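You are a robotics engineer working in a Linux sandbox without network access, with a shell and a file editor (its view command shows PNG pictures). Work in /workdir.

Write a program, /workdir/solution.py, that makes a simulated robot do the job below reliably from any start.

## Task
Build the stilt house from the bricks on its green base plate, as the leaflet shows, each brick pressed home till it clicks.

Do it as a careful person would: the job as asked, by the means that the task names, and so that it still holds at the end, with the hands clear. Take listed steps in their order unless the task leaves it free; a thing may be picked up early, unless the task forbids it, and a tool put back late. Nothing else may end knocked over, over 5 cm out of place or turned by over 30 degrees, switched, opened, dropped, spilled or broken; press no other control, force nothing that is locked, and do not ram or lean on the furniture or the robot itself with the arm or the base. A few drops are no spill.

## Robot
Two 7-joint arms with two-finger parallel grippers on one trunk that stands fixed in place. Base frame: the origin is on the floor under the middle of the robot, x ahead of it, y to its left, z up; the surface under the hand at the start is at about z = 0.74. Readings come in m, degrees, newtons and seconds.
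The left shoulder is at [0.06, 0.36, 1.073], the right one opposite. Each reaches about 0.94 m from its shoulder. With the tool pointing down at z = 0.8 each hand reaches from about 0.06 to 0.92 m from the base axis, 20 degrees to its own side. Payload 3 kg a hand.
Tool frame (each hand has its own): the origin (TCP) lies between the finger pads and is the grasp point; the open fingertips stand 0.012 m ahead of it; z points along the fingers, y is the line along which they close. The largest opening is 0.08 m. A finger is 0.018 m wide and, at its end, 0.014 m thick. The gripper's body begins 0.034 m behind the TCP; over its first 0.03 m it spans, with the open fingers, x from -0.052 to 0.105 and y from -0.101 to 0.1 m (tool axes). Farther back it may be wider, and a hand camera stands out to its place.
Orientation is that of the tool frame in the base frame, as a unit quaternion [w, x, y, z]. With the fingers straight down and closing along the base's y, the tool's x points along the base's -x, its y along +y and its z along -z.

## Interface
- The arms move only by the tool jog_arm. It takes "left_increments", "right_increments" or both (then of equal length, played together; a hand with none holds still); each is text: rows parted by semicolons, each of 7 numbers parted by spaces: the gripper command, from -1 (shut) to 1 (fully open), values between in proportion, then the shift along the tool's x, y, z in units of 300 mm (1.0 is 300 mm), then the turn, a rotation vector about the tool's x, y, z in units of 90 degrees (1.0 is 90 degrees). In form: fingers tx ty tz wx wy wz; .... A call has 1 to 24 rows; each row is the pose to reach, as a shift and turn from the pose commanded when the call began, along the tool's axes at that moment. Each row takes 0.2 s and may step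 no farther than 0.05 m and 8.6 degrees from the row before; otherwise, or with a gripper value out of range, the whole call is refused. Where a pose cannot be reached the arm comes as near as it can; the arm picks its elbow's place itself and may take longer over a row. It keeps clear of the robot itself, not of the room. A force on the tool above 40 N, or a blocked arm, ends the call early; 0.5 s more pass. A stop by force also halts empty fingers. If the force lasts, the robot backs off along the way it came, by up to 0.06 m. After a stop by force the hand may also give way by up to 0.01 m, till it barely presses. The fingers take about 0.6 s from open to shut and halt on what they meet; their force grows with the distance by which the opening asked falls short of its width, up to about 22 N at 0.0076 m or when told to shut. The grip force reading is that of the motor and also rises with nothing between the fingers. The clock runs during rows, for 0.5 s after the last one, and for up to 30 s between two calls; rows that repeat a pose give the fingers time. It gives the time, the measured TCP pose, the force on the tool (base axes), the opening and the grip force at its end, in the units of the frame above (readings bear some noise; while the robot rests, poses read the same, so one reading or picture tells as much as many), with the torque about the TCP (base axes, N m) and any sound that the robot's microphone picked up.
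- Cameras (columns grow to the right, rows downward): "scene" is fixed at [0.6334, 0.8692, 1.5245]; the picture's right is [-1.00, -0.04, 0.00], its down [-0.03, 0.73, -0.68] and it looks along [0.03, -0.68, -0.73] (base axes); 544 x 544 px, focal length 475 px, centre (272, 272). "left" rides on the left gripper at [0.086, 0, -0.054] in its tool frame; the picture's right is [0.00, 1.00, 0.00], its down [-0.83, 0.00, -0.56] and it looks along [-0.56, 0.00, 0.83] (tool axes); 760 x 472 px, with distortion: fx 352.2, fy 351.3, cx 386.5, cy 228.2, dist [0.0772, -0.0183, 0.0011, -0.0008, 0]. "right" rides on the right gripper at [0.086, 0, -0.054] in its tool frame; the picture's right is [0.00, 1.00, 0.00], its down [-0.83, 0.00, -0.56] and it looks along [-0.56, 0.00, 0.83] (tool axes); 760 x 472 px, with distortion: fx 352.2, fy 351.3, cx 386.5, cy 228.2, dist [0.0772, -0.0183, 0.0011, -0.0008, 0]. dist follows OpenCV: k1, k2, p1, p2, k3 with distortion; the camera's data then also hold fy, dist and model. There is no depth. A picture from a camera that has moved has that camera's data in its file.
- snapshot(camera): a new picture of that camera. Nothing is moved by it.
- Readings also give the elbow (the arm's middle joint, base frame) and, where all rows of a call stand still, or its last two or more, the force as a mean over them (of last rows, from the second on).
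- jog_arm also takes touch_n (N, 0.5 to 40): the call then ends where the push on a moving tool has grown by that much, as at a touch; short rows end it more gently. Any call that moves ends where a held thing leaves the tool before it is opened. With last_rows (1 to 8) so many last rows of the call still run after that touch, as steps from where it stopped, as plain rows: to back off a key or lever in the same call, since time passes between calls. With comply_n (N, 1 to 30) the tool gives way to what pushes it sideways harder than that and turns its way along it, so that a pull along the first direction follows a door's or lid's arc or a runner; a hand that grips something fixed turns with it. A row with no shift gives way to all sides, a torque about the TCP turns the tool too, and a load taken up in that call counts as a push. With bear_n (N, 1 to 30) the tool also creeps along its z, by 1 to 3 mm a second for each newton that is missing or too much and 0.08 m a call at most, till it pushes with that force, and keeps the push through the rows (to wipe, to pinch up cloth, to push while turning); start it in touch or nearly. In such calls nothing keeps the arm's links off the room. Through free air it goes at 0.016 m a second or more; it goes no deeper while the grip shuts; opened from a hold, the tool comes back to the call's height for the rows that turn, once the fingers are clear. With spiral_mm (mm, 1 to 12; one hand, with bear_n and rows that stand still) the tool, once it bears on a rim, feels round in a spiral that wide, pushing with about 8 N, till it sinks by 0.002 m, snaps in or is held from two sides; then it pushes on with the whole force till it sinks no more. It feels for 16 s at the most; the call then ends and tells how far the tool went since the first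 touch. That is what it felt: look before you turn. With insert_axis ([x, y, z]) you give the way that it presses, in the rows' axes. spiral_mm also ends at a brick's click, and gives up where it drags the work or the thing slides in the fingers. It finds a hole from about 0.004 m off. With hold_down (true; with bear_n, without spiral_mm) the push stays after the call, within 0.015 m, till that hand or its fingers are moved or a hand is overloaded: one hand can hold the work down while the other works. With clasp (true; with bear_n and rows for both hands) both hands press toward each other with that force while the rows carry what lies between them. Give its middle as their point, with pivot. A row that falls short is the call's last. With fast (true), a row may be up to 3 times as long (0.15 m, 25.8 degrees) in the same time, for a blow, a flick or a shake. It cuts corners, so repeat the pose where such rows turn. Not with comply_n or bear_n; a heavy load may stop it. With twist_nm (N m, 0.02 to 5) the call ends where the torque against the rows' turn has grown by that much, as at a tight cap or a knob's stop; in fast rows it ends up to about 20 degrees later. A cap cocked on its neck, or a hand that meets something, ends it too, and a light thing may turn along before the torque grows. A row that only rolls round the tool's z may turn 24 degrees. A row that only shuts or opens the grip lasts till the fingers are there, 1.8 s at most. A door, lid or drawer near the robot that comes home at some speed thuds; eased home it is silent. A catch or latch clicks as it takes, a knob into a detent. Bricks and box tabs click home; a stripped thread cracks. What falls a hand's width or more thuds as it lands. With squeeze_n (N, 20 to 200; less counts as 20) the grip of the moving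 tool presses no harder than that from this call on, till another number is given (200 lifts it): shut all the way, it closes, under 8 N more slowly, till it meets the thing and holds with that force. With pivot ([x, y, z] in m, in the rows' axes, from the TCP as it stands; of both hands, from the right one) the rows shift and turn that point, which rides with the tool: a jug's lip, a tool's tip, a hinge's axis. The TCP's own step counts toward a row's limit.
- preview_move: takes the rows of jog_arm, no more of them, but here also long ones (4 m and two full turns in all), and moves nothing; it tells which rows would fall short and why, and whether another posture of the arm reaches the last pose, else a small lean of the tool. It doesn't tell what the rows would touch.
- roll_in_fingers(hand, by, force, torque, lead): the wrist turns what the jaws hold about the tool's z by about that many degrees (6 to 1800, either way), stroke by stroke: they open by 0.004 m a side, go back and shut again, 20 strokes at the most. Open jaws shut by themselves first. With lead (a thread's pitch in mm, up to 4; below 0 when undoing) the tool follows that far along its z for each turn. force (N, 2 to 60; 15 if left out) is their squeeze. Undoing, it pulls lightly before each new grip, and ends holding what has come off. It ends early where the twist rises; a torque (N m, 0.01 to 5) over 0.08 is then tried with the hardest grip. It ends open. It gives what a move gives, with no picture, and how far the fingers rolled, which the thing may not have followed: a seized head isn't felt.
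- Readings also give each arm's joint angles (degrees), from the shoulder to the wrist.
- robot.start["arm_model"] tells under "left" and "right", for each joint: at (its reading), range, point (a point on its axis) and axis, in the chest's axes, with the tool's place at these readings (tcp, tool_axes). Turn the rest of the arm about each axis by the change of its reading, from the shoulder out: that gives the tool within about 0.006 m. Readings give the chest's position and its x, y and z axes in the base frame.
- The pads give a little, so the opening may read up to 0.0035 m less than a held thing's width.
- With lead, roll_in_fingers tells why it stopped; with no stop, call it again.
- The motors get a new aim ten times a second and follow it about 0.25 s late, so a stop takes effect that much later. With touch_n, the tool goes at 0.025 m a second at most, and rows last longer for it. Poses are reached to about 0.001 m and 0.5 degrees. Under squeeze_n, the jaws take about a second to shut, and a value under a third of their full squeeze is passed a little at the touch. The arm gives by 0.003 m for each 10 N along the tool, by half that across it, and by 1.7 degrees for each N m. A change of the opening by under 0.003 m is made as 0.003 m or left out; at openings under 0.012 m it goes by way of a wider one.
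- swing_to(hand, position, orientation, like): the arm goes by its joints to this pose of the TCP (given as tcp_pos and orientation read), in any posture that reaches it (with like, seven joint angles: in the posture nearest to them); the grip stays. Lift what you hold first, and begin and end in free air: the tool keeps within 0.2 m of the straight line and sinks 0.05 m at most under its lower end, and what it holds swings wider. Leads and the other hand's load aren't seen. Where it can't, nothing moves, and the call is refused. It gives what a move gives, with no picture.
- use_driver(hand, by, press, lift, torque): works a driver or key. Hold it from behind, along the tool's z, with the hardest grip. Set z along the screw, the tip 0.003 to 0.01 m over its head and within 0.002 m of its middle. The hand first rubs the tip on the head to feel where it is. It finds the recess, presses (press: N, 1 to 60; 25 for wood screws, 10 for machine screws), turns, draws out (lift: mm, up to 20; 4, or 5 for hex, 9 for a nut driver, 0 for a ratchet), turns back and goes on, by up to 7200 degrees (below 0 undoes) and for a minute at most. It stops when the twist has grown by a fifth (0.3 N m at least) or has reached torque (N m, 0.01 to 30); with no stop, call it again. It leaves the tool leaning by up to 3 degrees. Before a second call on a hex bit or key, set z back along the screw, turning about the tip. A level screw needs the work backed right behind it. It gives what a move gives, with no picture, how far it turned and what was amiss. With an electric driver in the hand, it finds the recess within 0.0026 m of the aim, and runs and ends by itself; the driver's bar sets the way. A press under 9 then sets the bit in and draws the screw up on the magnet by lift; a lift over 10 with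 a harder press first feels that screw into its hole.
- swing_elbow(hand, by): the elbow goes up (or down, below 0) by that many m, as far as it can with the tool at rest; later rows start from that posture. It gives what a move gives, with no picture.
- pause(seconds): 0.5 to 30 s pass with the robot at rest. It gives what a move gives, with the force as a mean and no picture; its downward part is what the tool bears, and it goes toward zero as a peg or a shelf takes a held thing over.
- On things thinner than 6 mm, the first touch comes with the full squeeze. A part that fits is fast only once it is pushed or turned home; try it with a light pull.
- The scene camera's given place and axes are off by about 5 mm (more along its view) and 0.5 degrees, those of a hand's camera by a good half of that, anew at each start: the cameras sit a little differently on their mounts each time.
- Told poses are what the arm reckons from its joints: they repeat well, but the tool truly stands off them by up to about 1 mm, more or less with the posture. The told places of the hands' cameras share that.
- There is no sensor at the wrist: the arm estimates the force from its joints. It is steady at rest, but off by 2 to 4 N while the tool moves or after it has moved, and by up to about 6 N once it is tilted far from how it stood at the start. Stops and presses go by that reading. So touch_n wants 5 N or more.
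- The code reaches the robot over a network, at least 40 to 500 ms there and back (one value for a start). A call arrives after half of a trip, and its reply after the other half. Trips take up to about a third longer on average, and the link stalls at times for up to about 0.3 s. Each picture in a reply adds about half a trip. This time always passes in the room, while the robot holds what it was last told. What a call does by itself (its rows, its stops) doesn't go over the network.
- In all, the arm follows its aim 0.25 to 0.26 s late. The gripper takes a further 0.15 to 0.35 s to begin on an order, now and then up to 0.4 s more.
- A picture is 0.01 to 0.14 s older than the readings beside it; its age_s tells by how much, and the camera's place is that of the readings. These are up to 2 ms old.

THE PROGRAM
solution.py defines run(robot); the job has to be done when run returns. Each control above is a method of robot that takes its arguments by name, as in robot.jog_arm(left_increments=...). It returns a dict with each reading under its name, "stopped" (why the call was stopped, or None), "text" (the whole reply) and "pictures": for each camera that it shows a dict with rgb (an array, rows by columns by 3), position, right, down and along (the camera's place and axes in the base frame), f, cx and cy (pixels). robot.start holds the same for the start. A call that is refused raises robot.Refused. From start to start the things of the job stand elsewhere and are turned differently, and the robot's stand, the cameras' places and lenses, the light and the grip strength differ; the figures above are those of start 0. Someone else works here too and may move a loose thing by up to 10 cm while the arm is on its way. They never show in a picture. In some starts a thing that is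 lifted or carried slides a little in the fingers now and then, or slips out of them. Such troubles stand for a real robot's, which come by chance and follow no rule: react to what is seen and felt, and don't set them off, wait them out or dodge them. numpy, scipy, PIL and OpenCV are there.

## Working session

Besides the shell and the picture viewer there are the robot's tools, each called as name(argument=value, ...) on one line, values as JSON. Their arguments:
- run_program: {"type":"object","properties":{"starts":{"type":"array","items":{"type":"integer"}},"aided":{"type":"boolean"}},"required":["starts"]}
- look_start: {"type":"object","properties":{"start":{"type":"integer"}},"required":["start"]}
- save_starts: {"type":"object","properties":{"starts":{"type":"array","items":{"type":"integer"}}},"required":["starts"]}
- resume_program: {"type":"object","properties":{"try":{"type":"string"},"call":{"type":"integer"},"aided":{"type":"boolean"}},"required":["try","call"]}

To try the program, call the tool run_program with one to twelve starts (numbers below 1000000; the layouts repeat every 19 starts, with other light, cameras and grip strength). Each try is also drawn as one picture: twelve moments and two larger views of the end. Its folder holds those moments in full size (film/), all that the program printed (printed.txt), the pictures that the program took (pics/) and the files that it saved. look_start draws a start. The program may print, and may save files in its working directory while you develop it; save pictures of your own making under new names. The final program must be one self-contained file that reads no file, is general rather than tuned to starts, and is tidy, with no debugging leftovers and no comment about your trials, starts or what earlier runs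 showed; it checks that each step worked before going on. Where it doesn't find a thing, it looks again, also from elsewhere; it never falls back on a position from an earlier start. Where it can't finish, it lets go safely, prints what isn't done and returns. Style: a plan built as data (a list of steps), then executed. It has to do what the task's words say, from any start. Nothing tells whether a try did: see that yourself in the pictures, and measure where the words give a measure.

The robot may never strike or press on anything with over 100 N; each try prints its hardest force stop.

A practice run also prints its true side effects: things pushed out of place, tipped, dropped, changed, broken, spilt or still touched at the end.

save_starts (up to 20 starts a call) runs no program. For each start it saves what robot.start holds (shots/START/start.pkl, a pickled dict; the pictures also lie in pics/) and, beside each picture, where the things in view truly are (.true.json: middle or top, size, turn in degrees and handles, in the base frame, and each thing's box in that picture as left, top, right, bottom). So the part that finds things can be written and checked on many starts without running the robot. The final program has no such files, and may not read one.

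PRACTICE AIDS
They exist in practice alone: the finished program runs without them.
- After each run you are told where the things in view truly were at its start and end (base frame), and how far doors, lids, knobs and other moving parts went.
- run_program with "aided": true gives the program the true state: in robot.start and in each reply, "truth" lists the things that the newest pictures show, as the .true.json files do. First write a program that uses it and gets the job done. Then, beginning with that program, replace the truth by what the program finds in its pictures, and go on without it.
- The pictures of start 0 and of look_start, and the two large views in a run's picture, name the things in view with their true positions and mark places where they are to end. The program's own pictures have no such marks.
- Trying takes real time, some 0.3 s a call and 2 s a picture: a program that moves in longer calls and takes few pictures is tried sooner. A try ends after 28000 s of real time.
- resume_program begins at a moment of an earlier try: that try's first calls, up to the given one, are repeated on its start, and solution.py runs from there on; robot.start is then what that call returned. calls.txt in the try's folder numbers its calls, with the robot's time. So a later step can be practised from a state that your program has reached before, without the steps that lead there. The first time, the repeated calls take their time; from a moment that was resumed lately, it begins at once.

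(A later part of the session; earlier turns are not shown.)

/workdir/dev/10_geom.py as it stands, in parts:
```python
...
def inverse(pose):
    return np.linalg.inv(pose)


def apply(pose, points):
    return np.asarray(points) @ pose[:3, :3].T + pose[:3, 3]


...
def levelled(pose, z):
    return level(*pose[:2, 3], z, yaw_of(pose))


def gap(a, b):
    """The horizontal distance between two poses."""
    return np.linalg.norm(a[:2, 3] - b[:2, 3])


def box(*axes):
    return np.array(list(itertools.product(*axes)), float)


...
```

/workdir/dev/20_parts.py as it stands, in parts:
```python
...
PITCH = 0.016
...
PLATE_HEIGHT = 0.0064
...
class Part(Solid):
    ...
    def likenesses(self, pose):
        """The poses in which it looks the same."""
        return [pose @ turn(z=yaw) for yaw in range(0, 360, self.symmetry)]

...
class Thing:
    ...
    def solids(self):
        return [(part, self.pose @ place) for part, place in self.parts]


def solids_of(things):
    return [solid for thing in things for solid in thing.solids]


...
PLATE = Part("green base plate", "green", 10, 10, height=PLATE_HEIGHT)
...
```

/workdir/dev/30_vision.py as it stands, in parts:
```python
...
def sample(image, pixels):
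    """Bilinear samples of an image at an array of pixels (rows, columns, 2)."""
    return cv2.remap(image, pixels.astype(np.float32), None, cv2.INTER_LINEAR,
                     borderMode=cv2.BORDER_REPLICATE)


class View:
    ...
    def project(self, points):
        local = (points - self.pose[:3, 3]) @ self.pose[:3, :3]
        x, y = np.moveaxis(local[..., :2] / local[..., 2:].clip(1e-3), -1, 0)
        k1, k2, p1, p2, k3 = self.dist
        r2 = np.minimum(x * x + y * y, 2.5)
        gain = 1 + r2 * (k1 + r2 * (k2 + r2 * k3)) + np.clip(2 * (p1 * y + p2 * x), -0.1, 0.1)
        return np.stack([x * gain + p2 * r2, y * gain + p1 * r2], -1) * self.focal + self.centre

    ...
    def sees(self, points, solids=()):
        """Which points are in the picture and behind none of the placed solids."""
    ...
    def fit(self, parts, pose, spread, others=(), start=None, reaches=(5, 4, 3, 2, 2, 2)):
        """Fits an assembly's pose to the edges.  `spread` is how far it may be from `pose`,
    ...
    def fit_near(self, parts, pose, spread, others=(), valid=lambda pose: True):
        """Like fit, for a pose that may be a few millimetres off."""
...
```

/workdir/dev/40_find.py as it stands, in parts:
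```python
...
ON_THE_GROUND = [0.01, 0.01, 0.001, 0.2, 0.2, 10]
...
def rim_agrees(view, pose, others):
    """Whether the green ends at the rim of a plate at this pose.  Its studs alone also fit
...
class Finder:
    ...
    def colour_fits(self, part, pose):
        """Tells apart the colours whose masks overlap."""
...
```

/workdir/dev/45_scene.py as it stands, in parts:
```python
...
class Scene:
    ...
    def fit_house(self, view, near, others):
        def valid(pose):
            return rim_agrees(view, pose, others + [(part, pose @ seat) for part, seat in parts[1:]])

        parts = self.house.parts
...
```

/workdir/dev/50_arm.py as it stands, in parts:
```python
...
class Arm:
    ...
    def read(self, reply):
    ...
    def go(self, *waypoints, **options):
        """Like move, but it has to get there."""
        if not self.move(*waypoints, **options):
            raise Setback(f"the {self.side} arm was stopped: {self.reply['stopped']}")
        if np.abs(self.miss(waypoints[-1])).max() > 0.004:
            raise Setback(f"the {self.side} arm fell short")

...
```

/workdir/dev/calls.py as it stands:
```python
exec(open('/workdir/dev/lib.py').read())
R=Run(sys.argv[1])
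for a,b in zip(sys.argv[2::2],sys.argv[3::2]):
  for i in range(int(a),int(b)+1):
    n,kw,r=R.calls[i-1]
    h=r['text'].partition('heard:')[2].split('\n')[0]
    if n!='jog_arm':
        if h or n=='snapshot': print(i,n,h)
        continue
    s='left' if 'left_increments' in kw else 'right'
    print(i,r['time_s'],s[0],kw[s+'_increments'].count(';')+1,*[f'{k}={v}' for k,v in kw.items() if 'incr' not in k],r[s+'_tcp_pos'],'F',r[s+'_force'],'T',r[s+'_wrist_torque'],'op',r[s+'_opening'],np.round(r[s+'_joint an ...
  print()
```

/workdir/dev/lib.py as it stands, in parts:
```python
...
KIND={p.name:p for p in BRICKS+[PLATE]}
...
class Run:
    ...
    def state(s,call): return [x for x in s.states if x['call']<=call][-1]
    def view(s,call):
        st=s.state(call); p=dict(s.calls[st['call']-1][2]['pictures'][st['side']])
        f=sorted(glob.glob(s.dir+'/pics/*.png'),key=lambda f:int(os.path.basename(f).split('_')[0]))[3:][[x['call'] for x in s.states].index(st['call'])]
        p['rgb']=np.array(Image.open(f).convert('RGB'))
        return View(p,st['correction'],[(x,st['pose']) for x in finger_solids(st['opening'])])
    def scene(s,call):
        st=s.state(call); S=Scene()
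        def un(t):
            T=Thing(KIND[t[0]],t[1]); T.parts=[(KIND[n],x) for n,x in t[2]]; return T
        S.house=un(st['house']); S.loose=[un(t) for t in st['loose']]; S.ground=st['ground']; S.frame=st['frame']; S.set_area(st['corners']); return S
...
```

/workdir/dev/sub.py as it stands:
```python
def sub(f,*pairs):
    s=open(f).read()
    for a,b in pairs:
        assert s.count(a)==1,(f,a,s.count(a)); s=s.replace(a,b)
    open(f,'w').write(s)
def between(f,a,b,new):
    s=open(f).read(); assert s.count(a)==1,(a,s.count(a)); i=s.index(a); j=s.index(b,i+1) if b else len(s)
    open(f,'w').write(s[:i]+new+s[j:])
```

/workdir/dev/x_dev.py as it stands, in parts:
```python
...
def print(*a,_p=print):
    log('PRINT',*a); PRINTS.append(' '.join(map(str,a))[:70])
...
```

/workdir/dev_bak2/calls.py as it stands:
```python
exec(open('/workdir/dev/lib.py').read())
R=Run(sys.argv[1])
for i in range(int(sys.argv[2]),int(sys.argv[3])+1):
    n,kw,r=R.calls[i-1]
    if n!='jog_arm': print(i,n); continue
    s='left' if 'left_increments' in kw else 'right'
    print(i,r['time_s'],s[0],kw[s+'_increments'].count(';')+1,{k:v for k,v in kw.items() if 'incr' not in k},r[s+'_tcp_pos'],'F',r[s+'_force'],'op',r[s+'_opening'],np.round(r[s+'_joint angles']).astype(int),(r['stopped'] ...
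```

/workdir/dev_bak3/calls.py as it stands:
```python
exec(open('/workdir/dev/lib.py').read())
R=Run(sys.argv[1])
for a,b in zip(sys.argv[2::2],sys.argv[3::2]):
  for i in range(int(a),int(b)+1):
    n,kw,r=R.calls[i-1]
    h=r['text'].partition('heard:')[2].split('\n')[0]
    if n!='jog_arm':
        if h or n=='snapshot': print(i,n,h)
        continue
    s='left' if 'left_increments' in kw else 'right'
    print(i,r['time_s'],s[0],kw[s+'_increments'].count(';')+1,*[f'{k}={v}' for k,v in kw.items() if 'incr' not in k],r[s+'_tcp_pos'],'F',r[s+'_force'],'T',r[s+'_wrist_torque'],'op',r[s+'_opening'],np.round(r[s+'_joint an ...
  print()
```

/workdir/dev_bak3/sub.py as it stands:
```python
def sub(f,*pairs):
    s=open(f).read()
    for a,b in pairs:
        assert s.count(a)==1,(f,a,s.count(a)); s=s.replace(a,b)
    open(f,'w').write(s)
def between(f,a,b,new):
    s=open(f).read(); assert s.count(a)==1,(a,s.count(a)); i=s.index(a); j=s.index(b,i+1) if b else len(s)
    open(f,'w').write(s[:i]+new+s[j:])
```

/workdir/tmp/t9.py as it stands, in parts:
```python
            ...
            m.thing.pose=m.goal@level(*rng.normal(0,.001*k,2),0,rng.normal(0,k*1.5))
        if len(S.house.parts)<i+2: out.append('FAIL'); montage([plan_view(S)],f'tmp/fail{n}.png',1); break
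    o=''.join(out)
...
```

View /workdir/tmp/m.png

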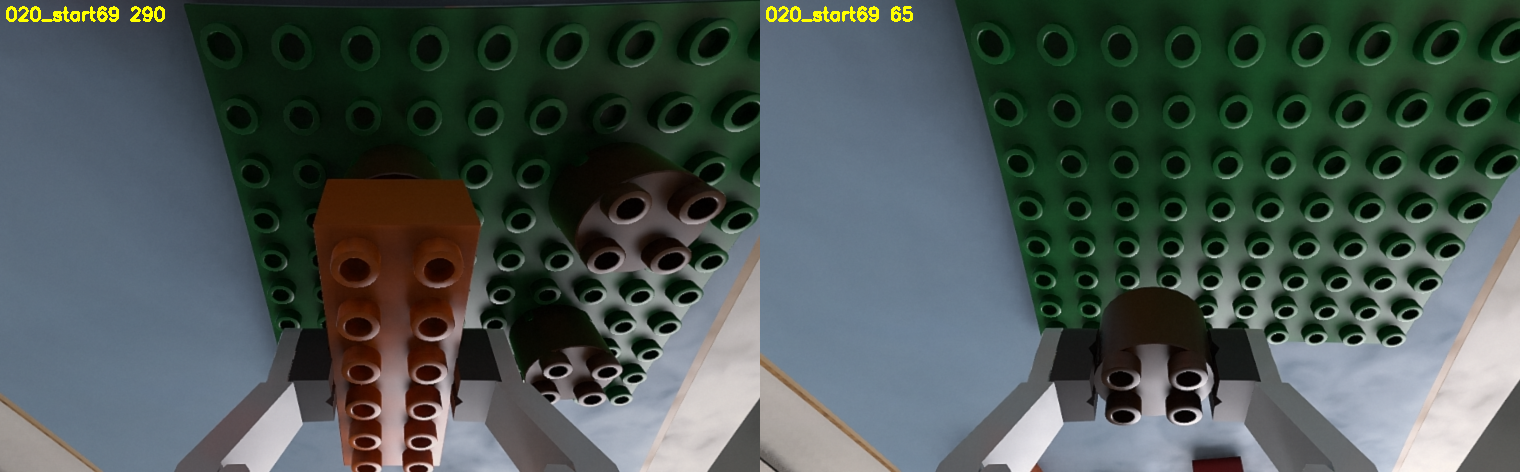

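```bash
cd /workdir && cat dev/30_vision.py; grep -n "def rim_agrees" -A16 dev/*.py
```

```text
# ---------------------------------------------------------------- pictures

Fit = namedtuple("Fit", "pose support")
NEARBY = [shift(*point) for point in lattice((-0.005, 0.005), (-0.005, 0.005), (0, 0), 0.001)]


def best_of(fits):
    return max(fits, key=lambda fit: fit.support)


def sample(image, pixels):
    """Bilinear samples of an image at an array of pixels (rows, columns, 2)."""
    return cv2.remap(image, pixels.astype(np.float32), None, cv2.INTER_LINEAR,
                     borderMode=cv2.BORDER_REPLICATE)


class View:
    """A picture, the pose of its camera, and the solids known to stand in front of it."""

    def __init__(self, picture, correction=np.eye(4), blockers=()):
        self.rgb = np.asarray(picture["rgb"], np.uint8)
        self.smooth = cv2.GaussianBlur(self.rgb.astype(np.float32), (0, 0), 0.8)
        self.told = shift(*picture["position"])
        axes = np.c_[picture["right"], picture["down"], picture["along"]]
        self.told[:3, :3] = Rotation.from_matrix(axes).as_matrix()
        self.pose = self.told @ correction
        self.focal = np.array([picture["f"], picture.get("fy", picture["f"])])
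        self.centre = np.array([picture["cx"], picture["cy"]])
        self.dist = np.array(picture.get("dist", np.zeros(5)), float)
        self.size = np.array(self.rgb.shape[1::-1])
        self.blockers = list(blockers)

    def project(self, points):
        local = (points - self.pose[:3, 3]) @ self.pose[:3, :3]
        x, y = np.moveaxis(local[..., :2] / local[..., 2:].clip(1e-3), -1, 0)
        k1, k2, p1, p2, k3 = self.dist
        r2 = np.minimum(x * x + y * y, 2.5)
        gain = 1 + r2 * (k1 + r2 * (k2 + r2 * k3)) + np.clip(2 * (p1 * y + p2 * x), -0.1, 0.1)
        return np.stack([x * gain + p2 * r2, y * gain + p1 * r2], -1) * self.focal + self.centre

    def rays(self, pixels):
        flat = (np.reshape(pixels, (-1, 1, 2)) - self.centre) / self.focal
        flat = cv2.undistortPoints(flat, np.eye(3), self.dist)[:, 0]
        return np.c_[flat, np.ones(len(flat))] @ self.pose[:3, :3].T

    def on_plane(self, pixels, z):
        rays, eye = self.rays(pixels), self.pose[:3, 3]
        return eye + rays * ((z - eye[2]) / rays[:, 2:].clip(None, -1e-3))

    def inside(self, pixels, margin=3):
        return ((pixels > margin) & (pixels < self.size - 1 - margin)).all(-1)

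    def sees(self, points, solids=()):
        """Which points are in the picture and behind none of the placed solids."""
        seen = self.inside(self.project(points))
        for solid, pose in self.blockers + list(solids):
            if seen.any():
                back = inverse(pose)
                seen[seen] = ~solid.hides(apply(back, self.pose[:3, 3]), apply(back, points[seen]))
        return seen

    def edges(self, parts, pose, others=()):
        """The visible edge points of an assembly, in its own frame."""
        found = []
        for part, place in parts:
            points, tangents, rim = part.edges(apply(inverse(pose @ place), self.pose[:3, 3]))
            found.append((apply(place, points), tangents @ place[:3, :3].T, rim))
        points, tangents, rim = (np.concatenate(column) for column in zip(*found))
        solids = [(part, pose @ place) for part, place in parts] + list(others)
        seen = self.sees(apply(pose, points), solids)
        return points[seen], tangents[seen], rim[seen]

    def trace(self, edges, pose):
        """Pixels of the edge points, with unit vectors along and across (out of a hole)."""
        pixels = self.project(apply(pose, edges[0]))
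        along = self.project(apply(pose, edges[0] + 1e-4 * edges[1])) - pixels
        along /= np.linalg.norm(along, axis=1, keepdims=True) + 1e-12
        return pixels, along, np.c_[-along[:, 1], along[:, 0]]

    def contrast(self, inner, outer, rim):
        """Edge strength from 0 to 1; at a rim it counts only if the hole is the darker side."""
        step = (outer - inner) / np.sqrt((outer + inner).mean(-1, keepdims=True) / 2 + 20)
        size = np.where(rim, step.sum(-1).clip(0) / np.sqrt(2), np.linalg.norm(step, axis=-1))
        return size / (size + 1.0)

    def search(self, parts, pose, offsets, others=()):
        """The best of the given offsets (poses in the assembly's frame) by edge strength."""
        edges = self.edges(parts, pose, others)
        edges = [column[::len(column) // 700 * 4 + 1] for column in edges]
        if len(edges[0]) < 10:
            return pose
        across = self.trace(edges, pose)[2] * np.clip(0.3 / np.linalg.norm((pose - self.pose)[:3, 3]), 1, 2)
        poses = pose @ np.asarray(offsets)
        pixels = self.project(edges[0] @ poses[:, :3, :3].transpose(0, 2, 1) + poses[:, None, :3, 3])
        strength = self.contrast(sample(self.smooth, pixels - across),
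                                 sample(self.smooth, pixels + across), edges[2])
        return poses[(strength * self.inside(pixels)).sum(1).argmax()]

    def match(self, edges, pose, reach):
        """For each edge point, the best picture edge across it: pixel, normal, offset, strength."""
        pixels, along, across = self.trace(edges, pose)
        steps = np.arange(-2 * reach - 3, 2 * reach + 4) / 2
        line = pixels[:, None] + steps[:, None] * across[:, None]
        profile = sum(sample(self.smooth, line + k * along[:, None]) for k in (-1, 0, 1)) / 3
        strength = self.contrast(profile[:, :-4], profile[:, 4:], edges[2][:, None])
        before, middle, after = strength[:, :-2], strength[:, 1:-1], strength[:, 2:]
        steps = steps[3:-3]
        peaks = middle * (middle >= before) * (middle > after)
        best = np.arange(len(pixels)), (peaks * np.exp(-0.5 * (steps / reach) ** 2)).argmax(1)
        bend = np.minimum((before - 2 * middle + after)[best], -1e-9)
        offset = steps[best[1]] + np.clip(0.25 * (before - after)[best] / bend, -0.5, 0.5)
        return pixels, across, offset, peaks[best]

    def fit(self, parts, pose, spread, others=(), start=None, reaches=(5, 4, 3, 2, 2, 2)):
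        """Fits an assembly's pose to the edges.  `spread` is how far it may be from `pose`,
        in metres and degrees about its own axes."""
        spread = np.asarray(spread, float)
        change = np.zeros(6) if start is None else to_vector(inverse(pose) @ start)
        edges = self.edges(parts, pose @ from_vector(change), others)
        if len(edges[0]) < 20:
            return Fit(pose, 0.0)
        nudges = np.diag([1e-5] * 3 + [1e-2] * 3)
        for reach in reaches:
            pixels, across, offset, strength = self.match(edges, pose @ from_vector(change), reach)
            moved = [self.project(apply(pose @ from_vector(change + n), edges[0])) for n in nudges]
            slope = ((np.array(moved) - pixels) * across).sum(2).T / nudges.sum(0)
            weight = 2 * strength ** 2 / (1 + (offset / (0.15 * reach ** 2)) ** 2)
            normal = slope.T @ (slope * weight[:, None]) + np.diag(spread ** -2)
            change += np.linalg.solve(normal, slope.T @ (weight * offset) - change / spread ** 2)
        pose = pose @ from_vector(change)
        _, _, offset, strength = self.match(edges, pose, 3)
        return Fit(pose, np.mean((np.abs(offset) < 1.2) & (strength > 0.3)))

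    def fit_near(self, parts, pose, spread, others=(), valid=lambda pose: True):
        """Like fit, for a pose that may be a few millimetres off."""
        fits = [self.fit(parts, pose, spread, others)]
        if fits[0].support < 0.9:
            fits.append(self.fit(parts, pose, spread, others, self.search(parts, pose, NEARBY, others)))
        return best_of([fit for fit in fits if valid(fit.pose)] + [Fit(pose, 0.0)])


dev/40_find.py:48:def rim_agrees(view, pose, others):
dev/40_find.py-49-    """Whether the green ends at the rim of a plate at this pose.  Its studs alone also fit
dev/40_find.py-50-    their neighbours and their shadows."""
dev/40_find.py-51-    along = np.arange(-4, 5) * PITCH
dev/40_find.py-52-    for side in PLATE.likenesses(pose):
dev/40_find.py-53-        z = 0 if apply(inverse(side), view.pose[:3, 3])[0] > PLATE.half[0] else PLATE_HEIGHT
dev/40_find.py-54-        for out, green in ((-0.004, True), (0.0045, False)):
dev/40_find.py-55-            points = apply(side, box([PLATE.half[0] + out], along, [z]))
dev/40_find.py-56-            seen = view.sees(points, others)
dev/40_find.py-57-            r, g, b = sample(view.smooth, view.project(points)[None])[0].T
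dev/40_find.py-58-            wrong = seen & ((g > 1.12 * np.maximum(r, b)) != green)
dev/40_find.py-59-            if wrong.sum() > max(2, 0.7 * seen.sum()):
dev/40_find.py-60-                return False
dev/40_find.py-61-    return True
dev/40_find.py-62-
dev/40_find.py-63-
dev/40_find.py-64-class Finder:
```

```bash
cd /workdir && cat > tmp/t30.py <<'E'
exec(open('/workdir/dev/lib.py').read())
R=Run('020_start69')
for c in (290,65,196):
    v=R.view(c); S=R.scene(c); st=R.state(c)
    held=[(KIND[st['load'][0]],st['pose']@st['load'][1])]
    others=solids_of(S.loose)+held
    f=v.fit_near(S.house.parts,levelled(S.house.pose,S.ground),ON_THE_GROUND,others)
    print(c,f.support,rim_agrees(v,f.pose,others+S.house.solids[1:]))
    along = np.arange(-4, 5) * PITCH
    for side in PLATE.likenesses(f.pose):
        z = 0 if apply(inverse(side), v.pose[:3, 3])[0] > PLATE.half[0] else PLATE_HEIGHT
        for out, green in ((-0.004, True), (0.0045, False)):
            points = apply(side, box([PLATE.half[0] + out], along, [z]))
            seen = v.sees(points, others+S.house.solids[1:])
            print('  ',green,sample(v.smooth, v.project(points)[None])[0][seen].round().astype(int).tolist())
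E
python3 tmp/t30.py; sed -n 1,47p dev/40_find.py
```

```text
290 0.9485294117647058 False
   True [[21, 46, 26], [24, 49, 27], [25, 49, 28], [24, 51, 29], [18, 44, 24], [9, 27, 12], [9, 24, 12], [11, 26, 14]]
   False []
   True [[11, 30, 16], [11, 33, 16], [11, 33, 17], [13, 34, 17], [15, 42, 22], [25, 56, 32]]
   False [[53, 63, 73], [60, 71, 83], [67, 78, 90], [69, 80, 93], [72, 84, 98], [77, 90, 104], [81, 94, 109]]
   True []
   False []
   True [[15, 21, 17], [61, 68, 63], [128, 138, 131], [174, 183, 178], [149, 159, 154], [104, 120, 110]]
   False [[146, 156, 170], [155, 164, 177], [142, 150, 165], [124, 135, 149], [123, 133, 147], [110, 122, 136]]
65 0.9977924944812362 False
   True []
   False []
   True [[15, 40, 20], [15, 42, 21], [15, 42, 21], [16, 47, 24], [19, 53, 27], [15, 54, 25], [23, 68, 34]]
   False [[67, 78, 89], [75, 87, 100], [81, 95, 109], [84, 98, 114], [85, 99, 115], [89, 104, 120], [96, 111, 128]]
   True [[125, 145, 132], [96, 124, 104], [170, 183, 176]]
   False [[151, 161, 177], [154, 165, 181], [146, 158, 174]]
   True [[158, 171, 162], [173, 186, 180], [151, 164, 157], [110, 129, 117], [68, 98, 75]]
   False [[144, 155, 171], [149, 161, 176], [135, 147, 163], [120, 134, 149]]
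196 0.9538729329852045 False
   True [[29, 69, 42], [30, 57, 36], [30, 49, 33], [20, 46, 28], [18, 47, 28], [29, 47, 33], [22, 44, 27]]
   False [[68, 82, 100], [62, 73, 89], [56, 69, 80], [52, 63, 75], [49, 59, 70], [44, 50, 58], [43, 45, 53]]
   True []
   False []
   True [[143, 166, 163], [146, 169, 166], [155, 178, 176], [157, 181, 178], [159, 182, 178], [129, 151, 145]]
   False [[146, 165, 189], [142, 161, 184], [148, 167, 191], [152, 170, 194], [137, 156, 180]]
   True [[169, 189, 188], [125, 149, 145], [73, 106, 90]]
   False [[128, 148, 173], [129, 149, 174], [118, 139, 162]]
# ---------------------------------------------------------------- finding things by colour

CELL = 0.002
MAP_ORIGIN = np.array([0.2, -0.9])
MAP_SHAPE = (900, 500)
COLOURS = {"red": (-25, 9, 0.25), "brown": (-30, 36, 0.1), "orange": (10, 31, 0.5),
           "yellow": (28, 62, 0.45), "green": (95, 170, 0.35)}     # hues, least saturation
ON_THE_GROUND = [0.01, 0.01, 0.001, 0.2, 0.2, 10]
ANYHOW = [0.01, 0.01, 0.01, 10, 10, 10]
Patch = namedtuple("Patch", "cells evidence mask")
Sighting = namedtuple("Sighting", "merit part pose")


def cells(points):
    """Column and row of points in a map of the table."""
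    return np.round((points[..., :2] - MAP_ORIGIN) / CELL).astype(np.int32)


def map_points(z):
    rows, columns = np.indices(MAP_SHAPE)
    return np.dstack([columns, rows, 0 * rows]) * CELL + np.r_[MAP_ORIGIN, z]


def fill(image, corners, value, margin=0):
    outline = cv2.convexHull(np.round(corners).astype(np.int32))
    cv2.polylines(image, [outline], True, value, max(1, 2 * margin))
    return cv2.fillConvexPoly(image, outline, value)


def disc(radius):
    return cv2.getStructuringElement(cv2.MORPH_ELLIPSE, (2 * radius + 1, 2 * radius + 1))


def upright(part, z):
    step = 3 if part is PLATE else 6 if part.form == "block" else 12
    return [level(0, 0, z, yaw) for yaw in range(0, part.symmetry, step)]


@functools.lru_cache(None)
def tumbled(part):
    """All the ways that a part may lie on a floor at z = 0."""
    leans = [turn(y=lean) @ turn(z=side) for lean in range(0, 181, 15)
             for side in range(0, part.symmetry if lean % 180 else 1, 30)]
    return [resting(part, turn(z=yaw) @ lean) for lean in leans
            for yaw in range(0, 360, 8 if part.form == "block" else 15)]
```

```bash
cd /workdir && python3 - <<'E'
exec(open('dev/sub.py').read())
between('dev/40_find.py','def rim_agrees','class Finder','''def rim_agrees(view, pose, others):
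    """Whether the green ends at the rim of a plate at this pose.  Its studs alone also fit
    their neighbours and their shadows."""
    both_sides = PLATE.half[0] + np.array([-0.004, 0.0045])
    for side in PLATE.likenesses(pose):
        z = 0 if apply(inverse(side), view.pose[:3, 3])[0] > PLATE.half[0] else PLATE_HEIGHT
        points = apply(side, box(both_sides, np.arange(-4, 5) * PITCH, [z]))
        seen = view.sees(points, others).reshape(2, -1)
        r, g, b = cv2.split(sample(view.smooth, view.project(points).reshape(2, -1, 2)))
        green, tinge = g > 1.12 * np.maximum(r, b), seen * (g - (r + b) / 2)
        green[0] |= tinge[0] > tinge[1] + 4         # glare leaves only a tinge of it
        wrong = seen & (green != [[True], [False]])
        if (wrong.sum(1) > np.maximum(2, 0.7 * seen.sum(1))).any():
            return False
    return True


''')
sub('dev/30_vision.py',('valid=lambda pose: True','valid=lambda fit: True'),('if valid(fit.pose)]','if valid(fit)]'))
sub('dev/45_scene.py',('''        def valid(pose):
            return rim_agrees(view, pose, others + [(part, pose @ seat) for part, seat in parts[1:]])
''','''        def valid(fit):
            built = [(part, fit.pose @ seat) for part, seat in parts[1:]]
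            unmoved = fit.support > 0.9 and gap(fit.pose, self.house.pose) < 0.002
            return unmoved or rim_agrees(view, fit.pose, others + built)
'''))
E
grep -n "valid\|rim_agrees" dev/[1-8]*.py; python3 tmp/t30.py | grep -v "^  "; python3 dev/story.py 020_start59 100 150; J=1 python3 dev/calls.py 020_start59 122 140 | cut -c1-260; awk '$1>=120 && $1<=140' runs/020_start59/log.txt | cut -c1-260
```

```text
dev/30_vision.py:134:    def fit_near(self, parts, pose, spread, others=(), valid=lambda fit: True):
dev/30_vision.py:139:        return best_of([fit for fit in fits if valid(fit)] + [Fit(pose, 0.0)])
dev/40_find.py:48:def rim_agrees(view, pose, others):
dev/40_find.py:105:            return rim_agrees(self.view, pose, self.known)
dev/40_find.py:167:        valid = functools.partial(self.colour_fits, part)
dev/40_find.py:170:            fits = [(self.view.fit_near(part.alone, pose, spread, self.known, valid), score)
dev/45_scene.py:77:        def valid(fit):
dev/45_scene.py:80:            return unmoved or rim_agrees(view, fit.pose, others + built)
dev/45_scene.py:83:        return view.fit_near(parts, levelled(near, self.ground), ON_THE_GROUND, others, valid)
290 0.9485294117647058 True
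65 0.9977924944812362 True
196 0.9538729329852045 True
100 attach l brr4 | 125 relay l brr4 (.870,.310,.760 y-15 l0) -> (.751,.076,.761 y-56 l0) tilt 15
133 !! something is under the brown round brick.
138 new [res3(.764,.099,.760 y80 l0)] gone [res3]
147 new [brr4(.711,.084,.760 y78 l0)]
147 attach l brr4 | 
122 220.9 l 3 [0.7076, -0.0176, 0.7847] F [0.4, -0.1, 0.3] T [-0.1, 0.2, -0.07] op 0.0455 [ 39  59 -13  71  15  51  22]  
123 221.8 l 1 [0.7075, -0.0183, 0.815] F [-0.1, 0.9, 0.7] T [-0.33, 0.32, -0.13] op 0.0455 [ 41  56 -16  72  16  54  21]  
125 snapshot 
126 227.0 l 13 [0.7931, 0.1528, 0.8158] F [-0.6, -0.4, 1.5] T [0.02, 0.09, -0.19] op 0.0455 [ 18  53  -3  77  -2  43 -69]  
127 229.9 l 12 [0.8699, 0.3118, 0.8096] F [-1.1, 0.0, 1.0] T [-0.07, -0.03, -0.09] op 0.0455 [  -2   62   10   64  -20   41 -150]  
129 snapshot 
130 235.4 l 2 touch_n=9 [0.8684, 0.3109, 0.7792] F [-1.3, 0.8, 2.0] T [-0.11, -0.08, -0.01] op 0.0455 [  -2   66   10   62  -20   39 -150]  
131 237.0 l 3 [0.8684, 0.3109, 0.7793] F [-1.2, 0.9, 2.0] T [-0.11, -0.07, -0.01] op 0.0311 [  -2   66   10   62  -20   39 -150]  
132 239.8 l 11 [0.7505, 0.0763, 0.8093] F [-0.5, 0.4, 1.0] T [-0.06, -0.13, -0.06] op 0.0311 [   4   52   21   89  -28   29 -169]  
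133 241.1 l 1 touch_n=7 [0.7515, 0.0765, 0.8024] F [-0.9, 0.8, 2.7] T [-0.19, -0.22, -0.2] op 0.0311 [   4   52   21   88  -29   29 -168] stopped in row 1 (left hand): the force on the tool changed by as much 
134 242.0 l 1 [0.7512, 0.077, 0.8322] F [-0.3, 1.2, 0.5] T [-0.21, 0.12, -0.15] op 0.0311 [   3   49   22   90  -28   31 -169]  
135 245.6 l 15 [0.7252, 0.0815, 0.904] F [0.6, 1.6, 1.1] T [-0.03, 0.23, -0.2] op 0.0311 [ 16  37   8  92  -6  44 -80]  
136 249.1 l 14 [0.7034, 0.0861, 0.9711] F [0.0, -0.7, 1.2] T [0.06, 0.07, -0.13] op 0.0311 [ 31  32 -10  88   6  61   9]  
138 snapshot 
139 261.6 l 23 [0.7115, 0.0843, 0.8098] F [-1.2, 0.3, -0.3] T [0.14, 0.11, -0.01] op 0.0311 [  16   44    8   97  -30   31 -116]  
140 263.0 l 1 touch_n=7 [0.7116, 0.084, 0.7871] F [-0.1, 0.3, 0.6] T [-0.04, 0.24, 0.0] op 0.0311 [  17   47    7   95  -31   30 -115]  

 121  219.1   press True 7/-0.3 11/-1.0 14*/-3.4 16/-3.5 2/-3.6 end 18.6 drift [ 0.99  0.12  3.6   0.11 -0.11  0.23]
 125  222.9   sight brr4 rel [-0.68  0.09  0.37 -0.14  0.12 -0.04] tool [0.68 0.08] aside 0.69 dH [ 1.72 -0.82 -0.04] dP [-0.26 -0.94  0.06 -0.07] [0.98, 0.98, 0.99, 0.99]
 125  222.9 MOVE relay left brr4 (0.8701,0.3106,0.7604 y-15.0 l0.0) -> (0.7514,0.0762,0.7610 y-56.8 l0.0) tilt 15 wrist [-114, -140] slack [34, 99]
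 129  231.0   update 2.5s seen 2 loose 14 missing [] new [] gone []
 133  241.1    ! stopped in row 1 (left hand): TOUCH [] [0.7515, 0.0765, 0.8024] [-0.9, 0.8, 2.7] 0.0311
 133  241.1 SETBACK in make something is under the brown round brick
 133  241.1 PRINT Looking again: something is under the brown round brick.
 138  250.2   update 6.0s seen 8 loose 13 missing ['brr4'] new ['res3(0.7643,0.0992,0.7602 y80.7 l0.1)'] gone ['res3']
```

```bash
cd /workdir && python3 dev/calls.py 020_start65 36 43 | cut -c1-260;  python3 dev/story.py 020_start65 | cut -c1-200| grep -A6 '!!' ; python3 dev/calls.py 020_start69 33 43 | cut -c1-260; awk '$1>=33 && $1<=56' runs/020_start69/log.txt | cut -c1-260; python3 dev/story.py 020_start61 430 480
```

```text
37 snapshot 
38 93.1 l 2 touch_n=9 [0.7126, 0.4757, 0.7777] F [0.9, -2.0, 2.9] T [0.15, 0.21, 0.05] op 0.046   
39 94.9 l 3 [0.713, 0.4767, 0.7778] F [0.3, -0.5, 1.9] T [0.02, 0.12, -0.01] op 0.0308   
40 98.7 l 14 [0.7992, 0.1555, 0.8153] F [0.5, -1.8, -0.8] T [0.04, 0.15, -0.16] op 0.0148  stopped in row 14 (left hand): the held thing left the tool; the comma 
41 99.7 l 1 [0.7984, 0.1557, 0.8444] F [1.0, -1.1, 0.6] T [0.09, 0.17, -0.08] op 0.0   
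42 101.6 l 3 [0.7993, 0.1555, 0.8454] F [0.3, -2.6, 0.9] T [0.15, 0.1, -0.12] op 0.0148   
43 102.6 l 1 [0.7985, 0.1558, 0.8742] F [-1.0, -0.8, 0.1] T [-0.07, 0.0, -0.03] op 0.0148   

40 !! the left arm was stopped: stopped in row 14 (left hand): the held thin
41 !! the brown round brick slipped out of the fingers.
46 new [brr4(.797,.156,.771 y-179 l2)]
49 relay l brr4 (.798,.156,.768 y-179 l1) -> (.811,.242,.759 y-179 l0) tilt 1
60 attach l brr4 | 109 relay r brr4 (.766,-.173,.759 y0 l0) -> (.665,.020,.759 y0 l0) tilt 0
120 attach l brr4 | 148 relay r brr4 (.703,-.219,.759 y-2 l0) -> (.665,.020,.759 y0 l0) tilt 0
159 attach l brr4 | 186 attach l orb12 | 214 relay r orb12 (.704,-.118,.760 y88 l0) -> (.638,.061,.759 y90 l0) tilt 0
225 attach l orb12 | 256 attach l yeb12 | 282 relay r yeb12 (.637,-.185,.760 y90 l0) -> (.638,.061,.759 y90 l0) tilt 0
--
578 !! the brown two-by-six brick slipped out of the fingers.
583 drag l brb12 (.681,.018,.758 y145 l0) -> (.658,-.020,.758 y145 l0) tilt 15
594 attach l brb12 | 636 !! The stilt house is built.
636 END cpu 12 | 
33 snapshot 
34 80.1 l 11 [0.7204, -0.002, 0.974] F [-0.4, -0.1, 0.1] T [0.08, -0.05, 0.12] op 0.0801   
36 snapshot 
37 89.2 l 9 [0.7853, 0.049, 0.7913] F [0.5, -0.1, 2.1] T [0.01, 0.18, 0.2] op 0.0   
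38 91.5 l 8 touch_n=6 [0.7844, 0.0484, 0.7753] F [1.1, -0.3, 2.8] T [0.12, 0.23, 0.25] op 0.0   
39 93.2 l 3 [0.7844, 0.0484, 0.7753] F [1.2, -0.3, 2.9] T [0.12, 0.25, 0.24] op 0.015   
40 94.3 l 1 [0.7843, 0.0485, 0.806] F [2.0, -1.0, -0.2] T [0.23, 0.25, 0.12] op 0.015   
41 97.4 l 8 [0.7368, 0.0584, 0.9695] F [1.5, -0.6, 0.3] T [0.18, 0.23, 0.08] op 0.0801   
43 snapshot 

  33   73.0   update 3.3s seen 9 loose 17 missing [] new ['res3', 'res3', 'whb12', 'orb12', 'whb12', 'yeb12', 'brr4', 'res3', 'brr4'] gone []
  33   73.0 MOVE drag left grb100 (0.7692,-0.0139,0.7592 y-98.3 l0.1) -> (0.7027,-0.0022,0.7592 y-98.3 l0.1) tilt 15 wrist [62, 64] slack [59, 123]
  36   81.4   update 4.2s seen 6 loose 17 missing [] new [] gone []
  38   91.5 SETBACK in drag the fingertip missed the green base plate
  38   91.5 PRINT Looking again: the fingertip missed the green base plate.
  43   98.6   update 5.3s seen 7 loose 17 missing [] new [] gone []
  43   98.6 MOVE drag left grb100 (0.7285,-0.0460,0.7589 y-98.3 l0.2) -> (0.6916,-0.0202,0.7589 y-98.3 l0.2) tilt 15 wrist [-107, -107] slack [115, 159]
  46  108.1   update 3.8s seen 8 loose 17 missing [] new [] gone []
  49  122.0    ! stopped in row 8 (left hand): TOUCH [] [0.6704, -0.0377, 0.7829] [1.9, -0.7, 1.1] 0.0
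  56  135.2   update 5.1s seen 8 loose 17 missing [] new [] gone []
  56  135.2   dragF [(1.1, 0.7829), (4.6, 0.7831), (2.0, 0.7829)]
  56  135.2 MOVE attach right brr4 (0.7235,-0.3087,0.7585 y81.5 l0.1) -> (0.7305,-0.0107,0.7658 y71.4 l0.2) tilt 0 wrist [32, -1] slack [135, 46]
438 attach l res3 | 444 !! the fingers missed the red two-by-three sloped brick.
449 new [res3(.697,.347,.756 y-89 l0)]
449 attach l res3 | 
```

```bash
cd /workdir && sed -n 64,200p dev/40_find.py; python3 dev/story.py 020_start58 100 150; J=1 python3 dev/calls.py 020_start58 124 133 | cut -c1-260; awk '$1>=118 && $1<=131' runs/020_start58/log.txt | cut -c1-260
```

```text
class Finder:
    """Lays a picture flat on the ground and matches outlines to its patches of colour."""

    def __init__(self, view, ground, known=(), region=True):
        self.view, self.ground, self.known = view, ground, list(known)
        rgb = cv2.GaussianBlur(view.smooth, (0, 0), 0.8)
        hue, self.saturation, value = cv2.split(cv2.cvtColor(rgb, cv2.COLOR_RGB2HSV))
        self.hue = wrap(hue)
        self.value = value / np.percentile(value[self.saturation < 0.4], 70)
        self.chroma = self.saturation * self.value
        self.blueness = (rgb[..., 2] - rgb[..., 0]) / (rgb[..., 2] + rgb[..., 0] + 1)
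        self.pixels = np.float32(view.project(map_points(ground)))
        self.shown = view.inside(self.pixels) & region & ~self.shadow(view.blockers)
        self.bare = self.shown & ~self.shadow(self.known)

    def flatten(self, mask):
        return sample(np.uint8(mask), self.pixels) > 0

    def silhouette(self, solids, margin=0):
        mask = np.zeros(self.hue.shape, np.uint8)
        for solid, pose in solids:
            fill(mask, self.view.project(apply(pose, solid.extremes)).clip(-1e4, 1e4), 1, margin)
        return mask > 0

    def shadow(self, solids):
        return self.flatten(self.silhouette(solids, margin=3))

    def masks(self, colour):
        if colour == "white":
            return [(self.blueness < limit) & (self.saturation < 0.35)
                    for limit in np.linspace(-0.07, 0.07, 5)]
        low, high, saturation = COLOURS[colour]
        mask = (self.hue > low) & (self.hue < high) & (self.saturation > saturation)
        if colour == "brown":
            mask = cv2.dilate(np.uint8(mask & (self.value < 0.65) & (self.chroma < 0.4)), disc(1))
        return [mask]

    def colour_fits(self, part, pose):
        """Tells apart the colours whose masks overlap."""
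        if part is PLATE:
            return rim_agrees(self.view, pose, self.known)
        inside = self.silhouette([(part, pose)])
        if not inside.any():
            return False
        if part.colour in ("brown", "orange"):
            return (np.percentile(self.chroma[inside], 85) > 0.43) == (part.colour == "orange")
        return part.colour != "yellow" or np.percentile(self.hue[inside], 40) > 29

    def patches(self, part):
        """The patches of a part's colour that may be one: each with a map of where the colour
        is (1), is not (0) or may be hidden (0.5), and with the colour's mask in the picture."""
        alike = self.shadow(self.alike(part))
        unsure = ~self.bare | self.flatten((self.saturation > 0.4) & (part is PLATE))
        for mask in self.masks(part.colour):
            flat = np.uint8(self.flatten(mask) & self.shown & ~alike)
            flat = cv2.morphologyEx(flat, cv2.MORPH_CLOSE, disc(1))
            _, labels, stats, _ = cv2.connectedComponentsWithStats(
                cv2.morphologyEx(flat, cv2.MORPH_OPEN, disc(3)))
            sizes = stats[1:, cv2.CC_STAT_AREA] * CELL ** 2 / (4 * part.half.prod())
            for label in np.flatnonzero((sizes > 0.25) & (sizes < 8)) + 1:
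                patch = cv2.findNonZero(np.uint8(labels == label)).reshape(-1, 2)
                yield Patch(patch, np.maximum(flat, np.float32(0.5) * unsure), mask > 0)

    def alike(self, part):
        return [solid for solid in self.known if solid[0].colour == part.colour]

    def coverage(self, part, pose, mask):
        """1 if the colour fills all that shows of the part and ends at its outline."""
        points = apply(pose, part.bulk)
        columns, rows = self.view.project(points[self.view.sees(points, self.known)]).astype(int).T
        ring = self.silhouette([(part, pose)], 7) & ~self.silhouette([(part, pose)] + self.known, 3)
        return mask[rows, columns].sum() / max(len(rows), 0.4 * len(points)) - mask[ring].sum() / (ring.sum() + 1)

    def middle_of(self, patch):
        return np.r_[patch.cells.mean(0) * CELL + MAP_ORIGIN, self.ground]

    def outlines(self, part, patch, stances):
        """Each stance, set where its outline matches the patch best, with its score; best first."""
        eye = self.view.pose[:3, 3]
        margin = int(1.5 * part.half[0] / CELL) + 8
        corner = (patch.cells.min(0) - margin).clip(0)
        (left, top), (right, bottom) = corner, patch.cells.max(0) + margin
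        evidence = patch.evidence[top:bottom, left:right]
        ray = self.middle_of(patch) - eye
        matches = []
        for stance in stances:
            middle = apply(stance, part.middle)
            scale = (middle[2] - eye[2]) / ray[2]
            pose = shift(*(eye + scale * ray - middle)) @ stance
            rays = apply(pose, part.extremes) - eye
            outline = cells(eye + rays * ray[2] / rays[:, 2:].clip(None, -0.01))
            first, size = outline.min(0) - 3, np.ptp(outline, axis=0)[::-1] + 7
            if (size <= evidence.shape).all():
                inner = fill(np.zeros(size, np.float32), outline - first, 1)
                ring = cv2.dilate(inner, disc(3)) - inner
                pattern = inner / inner.sum() - ring / ring.sum() / 2
                _, score, _, best = cv2.minMaxLoc(cv2.matchTemplate(evidence, pattern, cv2.TM_CCORR))
                matches.append((score, shift(*(corner + best - first) * CELL * scale) @ pose))
        return sorted(matches, key=lambda match: -match[0])

    def find(self, part, stances, spread, tries=10, support=0.7):
        """Yields sightings of a part in one of the stances, confirmed by its edges."""
        valid = functools.partial(self.colour_fits, part)
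        for patch in self.patches(part):
            matches = self.outlines(part, patch, stances)[:tries]
            fits = [(self.view.fit_near(part.alone, pose, spread, self.known, valid), score)
                    for score, pose in matches if score > max(0.5, matches[0][0] - 0.1)]
            if fits:
                fit, score = max(fits, key=lambda entry: entry[0].support)
                if fit.support > support:
                    yield Sighting(fit.support + score, part, fit.pose)

    def find_fallen(self, part, terrain):
        """Yields sightings of a part that lies anyhow, on the ground or on top of something."""
        def near_floor(pose, tolerance):
            points = apply(pose, part.bulk)
            return points[:, 2].min() > self.ground - tolerance / 2 and terrain.headroom(points) < tolerance

        for patch in self.patches(part):
            ray = np.linspace(self.view.pose[:3, 3], self.middle_of(patch), 80)
            below = terrain.heights[terrain.under(ray)]
            floors = [z for z in below[ray[:, 2] < below + 0.012][:1] if z > self.ground + 0.015]
            stances = [shift(z=z) @ stance for z in floors + [self.ground] for stance in tumbled(part)]
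            poses = (pose for score, pose in self.outlines(part, patch, stances)
                     if score > 0.3 and near_floor(pose, 0.02))
            fits = [self.view.fit(part.alone, pose, ANYHOW, self.known, reaches=(7, 6, 5, 4, 3, 3))
                    for pose in itertools.islice(poses, 200)]
            fits = [self.view.fit(part.alone, fit.pose, ANYHOW, self.known)
                    for fit in sorted(fits, key=lambda fit: -fit.support)[:30]]
            for pose, support in fits:
                merit = support + self.coverage(part, pose, patch.mask) / 2
                if (merit > 1.12 and near_floor(pose, 0.012) and self.colour_fits(part, pose)
                        and not overlap(part, pose, self.known, 0.12)):
                    yield Sighting(merit, part, pose)
104 attach r brr4 | 130 relay l brr4 (.853,.272,.742 y-15 l0) -> (.666,.110,.741 y-12 l0) tilt 15
131 !! the right arm fell short.
136 relay l brr4 (.853,.272,.742 y-15 l0) -> (.824,.259,.741 y-12 l0) tilt 15
147 attach l brr4 | 
124 210.6 r 3 [0.6762, 0.0267, 0.7668] F [1.3, 1.6, 13.7] T [-0.34, 0.41, 0.11] op 0.0304 [39 56 -9 79 10 46 40]   click
125 211.6 r 2 [0.6762, 0.0267, 0.7668] F [1.6, 3.8, 16.0] T [-0.36, 0.36, 0.13] op 0.0304 [39 56 -9 79 10 46 40]  
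126 212.6 r 2 [0.6762, 0.0268, 0.7668] F [-0.2, 0.9, 4.6] T [-0.15, 0.16, 0.14] op 0.0304 [39 56 -9 79 10 46 40]  
127 214.5 r 3 [0.6761, 0.0266, 0.7668] F [0.9, 1.7, 0.0] T [-0.19, 0.21, 0.16] op 0.0454 [39 56 -9 79 10 46 40]  
128 215.3 r 1 [0.6762, 0.0264, 0.7943] F [1.6, 0.9, -2.5] T [-0.13, 0.2, 0.12] op 0.0454 [39 53 -9 80 10 48 40]  
130 snapshot 
131 222.5 r 24 [0.5689, -0.5889, 1.004] F [1.7, 1.0, -0.6] T [-0.06, 0.36, 0.09] op 0.0454 [ -7   6 -18 122   2  53 -86]  
132 223.6 l 3 [0.5696, 0.5899, 0.9999] F [-0.1, -0.3, 0.2] T [-0.05, -0.15, -0.01] op 0.0452 [ -8   7 -16 122   3  52 -86]  
133 224.4 l 1 [0.5698, 0.5897, 1.0294] F [-1.0, -1.5, -0.9] T [0.03, -0.16, -0.04] op 0.0452 [ -8   4 -16 120   2  56 -86]  

 121  207.0   sight brr4 rel [-0.09  0.04  3.47  0.47 -0.06  0.5 ] tool [0.1  0.06] aside 0.23 dH [-0.17  0.53 -0.11] dP [-0.37  0.36 -0.12 -0.01] [0.94, 0.97, 0.96, 0.99]
 126  212.6   press True 6/-0.3 11/-1.1 14*/-3.6 16/-3.6 5/-3.6 end 18.2 drift [ 0.01  0.5   3.6  -0.01 -0.11 -0.  ]
 130  216.3   sight brr4 rel [-0.54  0.08  0.26  0.21 -0.07  0.14] tool [0.54 0.08] aside 0.58 dH [ 0.22  0.27 -0.  ] dP [ 0.21 -0.14  0.27  0.06] [0.97, 0.97, 0.97, 1.0]
 130  216.3 MOVE relay left brr4 (0.8534,0.2729,0.7424 y-15.8 l0.0) -> (0.6664,0.1107,0.7419 y-12.6 l0.0) tilt 15 wrist [-79, -58] slack [30, 156]
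 131  222.5 SETBACK in make the right arm fell short
 131  222.5 PRINT Looking again: the right arm fell short.
```

```bash
cd /workdir && python3 - <<'E'
exec(open('dev/sub.py').read())
sub('dev/40_find.py',('''        valid = functools.partial(self.colour_fits, part)
''','''        def valid(fit):
            return self.colour_fits(part, fit.pose)

'''))
sub('dev/50_arm.py',('max() > 0.004:','max() > 0.006:'))
import cv2, numpy as np
ims=[cv2.imread(f'tmp/fail{n}.png')[60:480,100:1000] for n in (104,129,152,154,178)]
ims.append(ims[0]*0)
cv2.imwrite('tmp/m.png',np.vstack([np.hstack(ims[i:i+2]) for i in (0,2,4)]))
E
```

```text
(no output)
```

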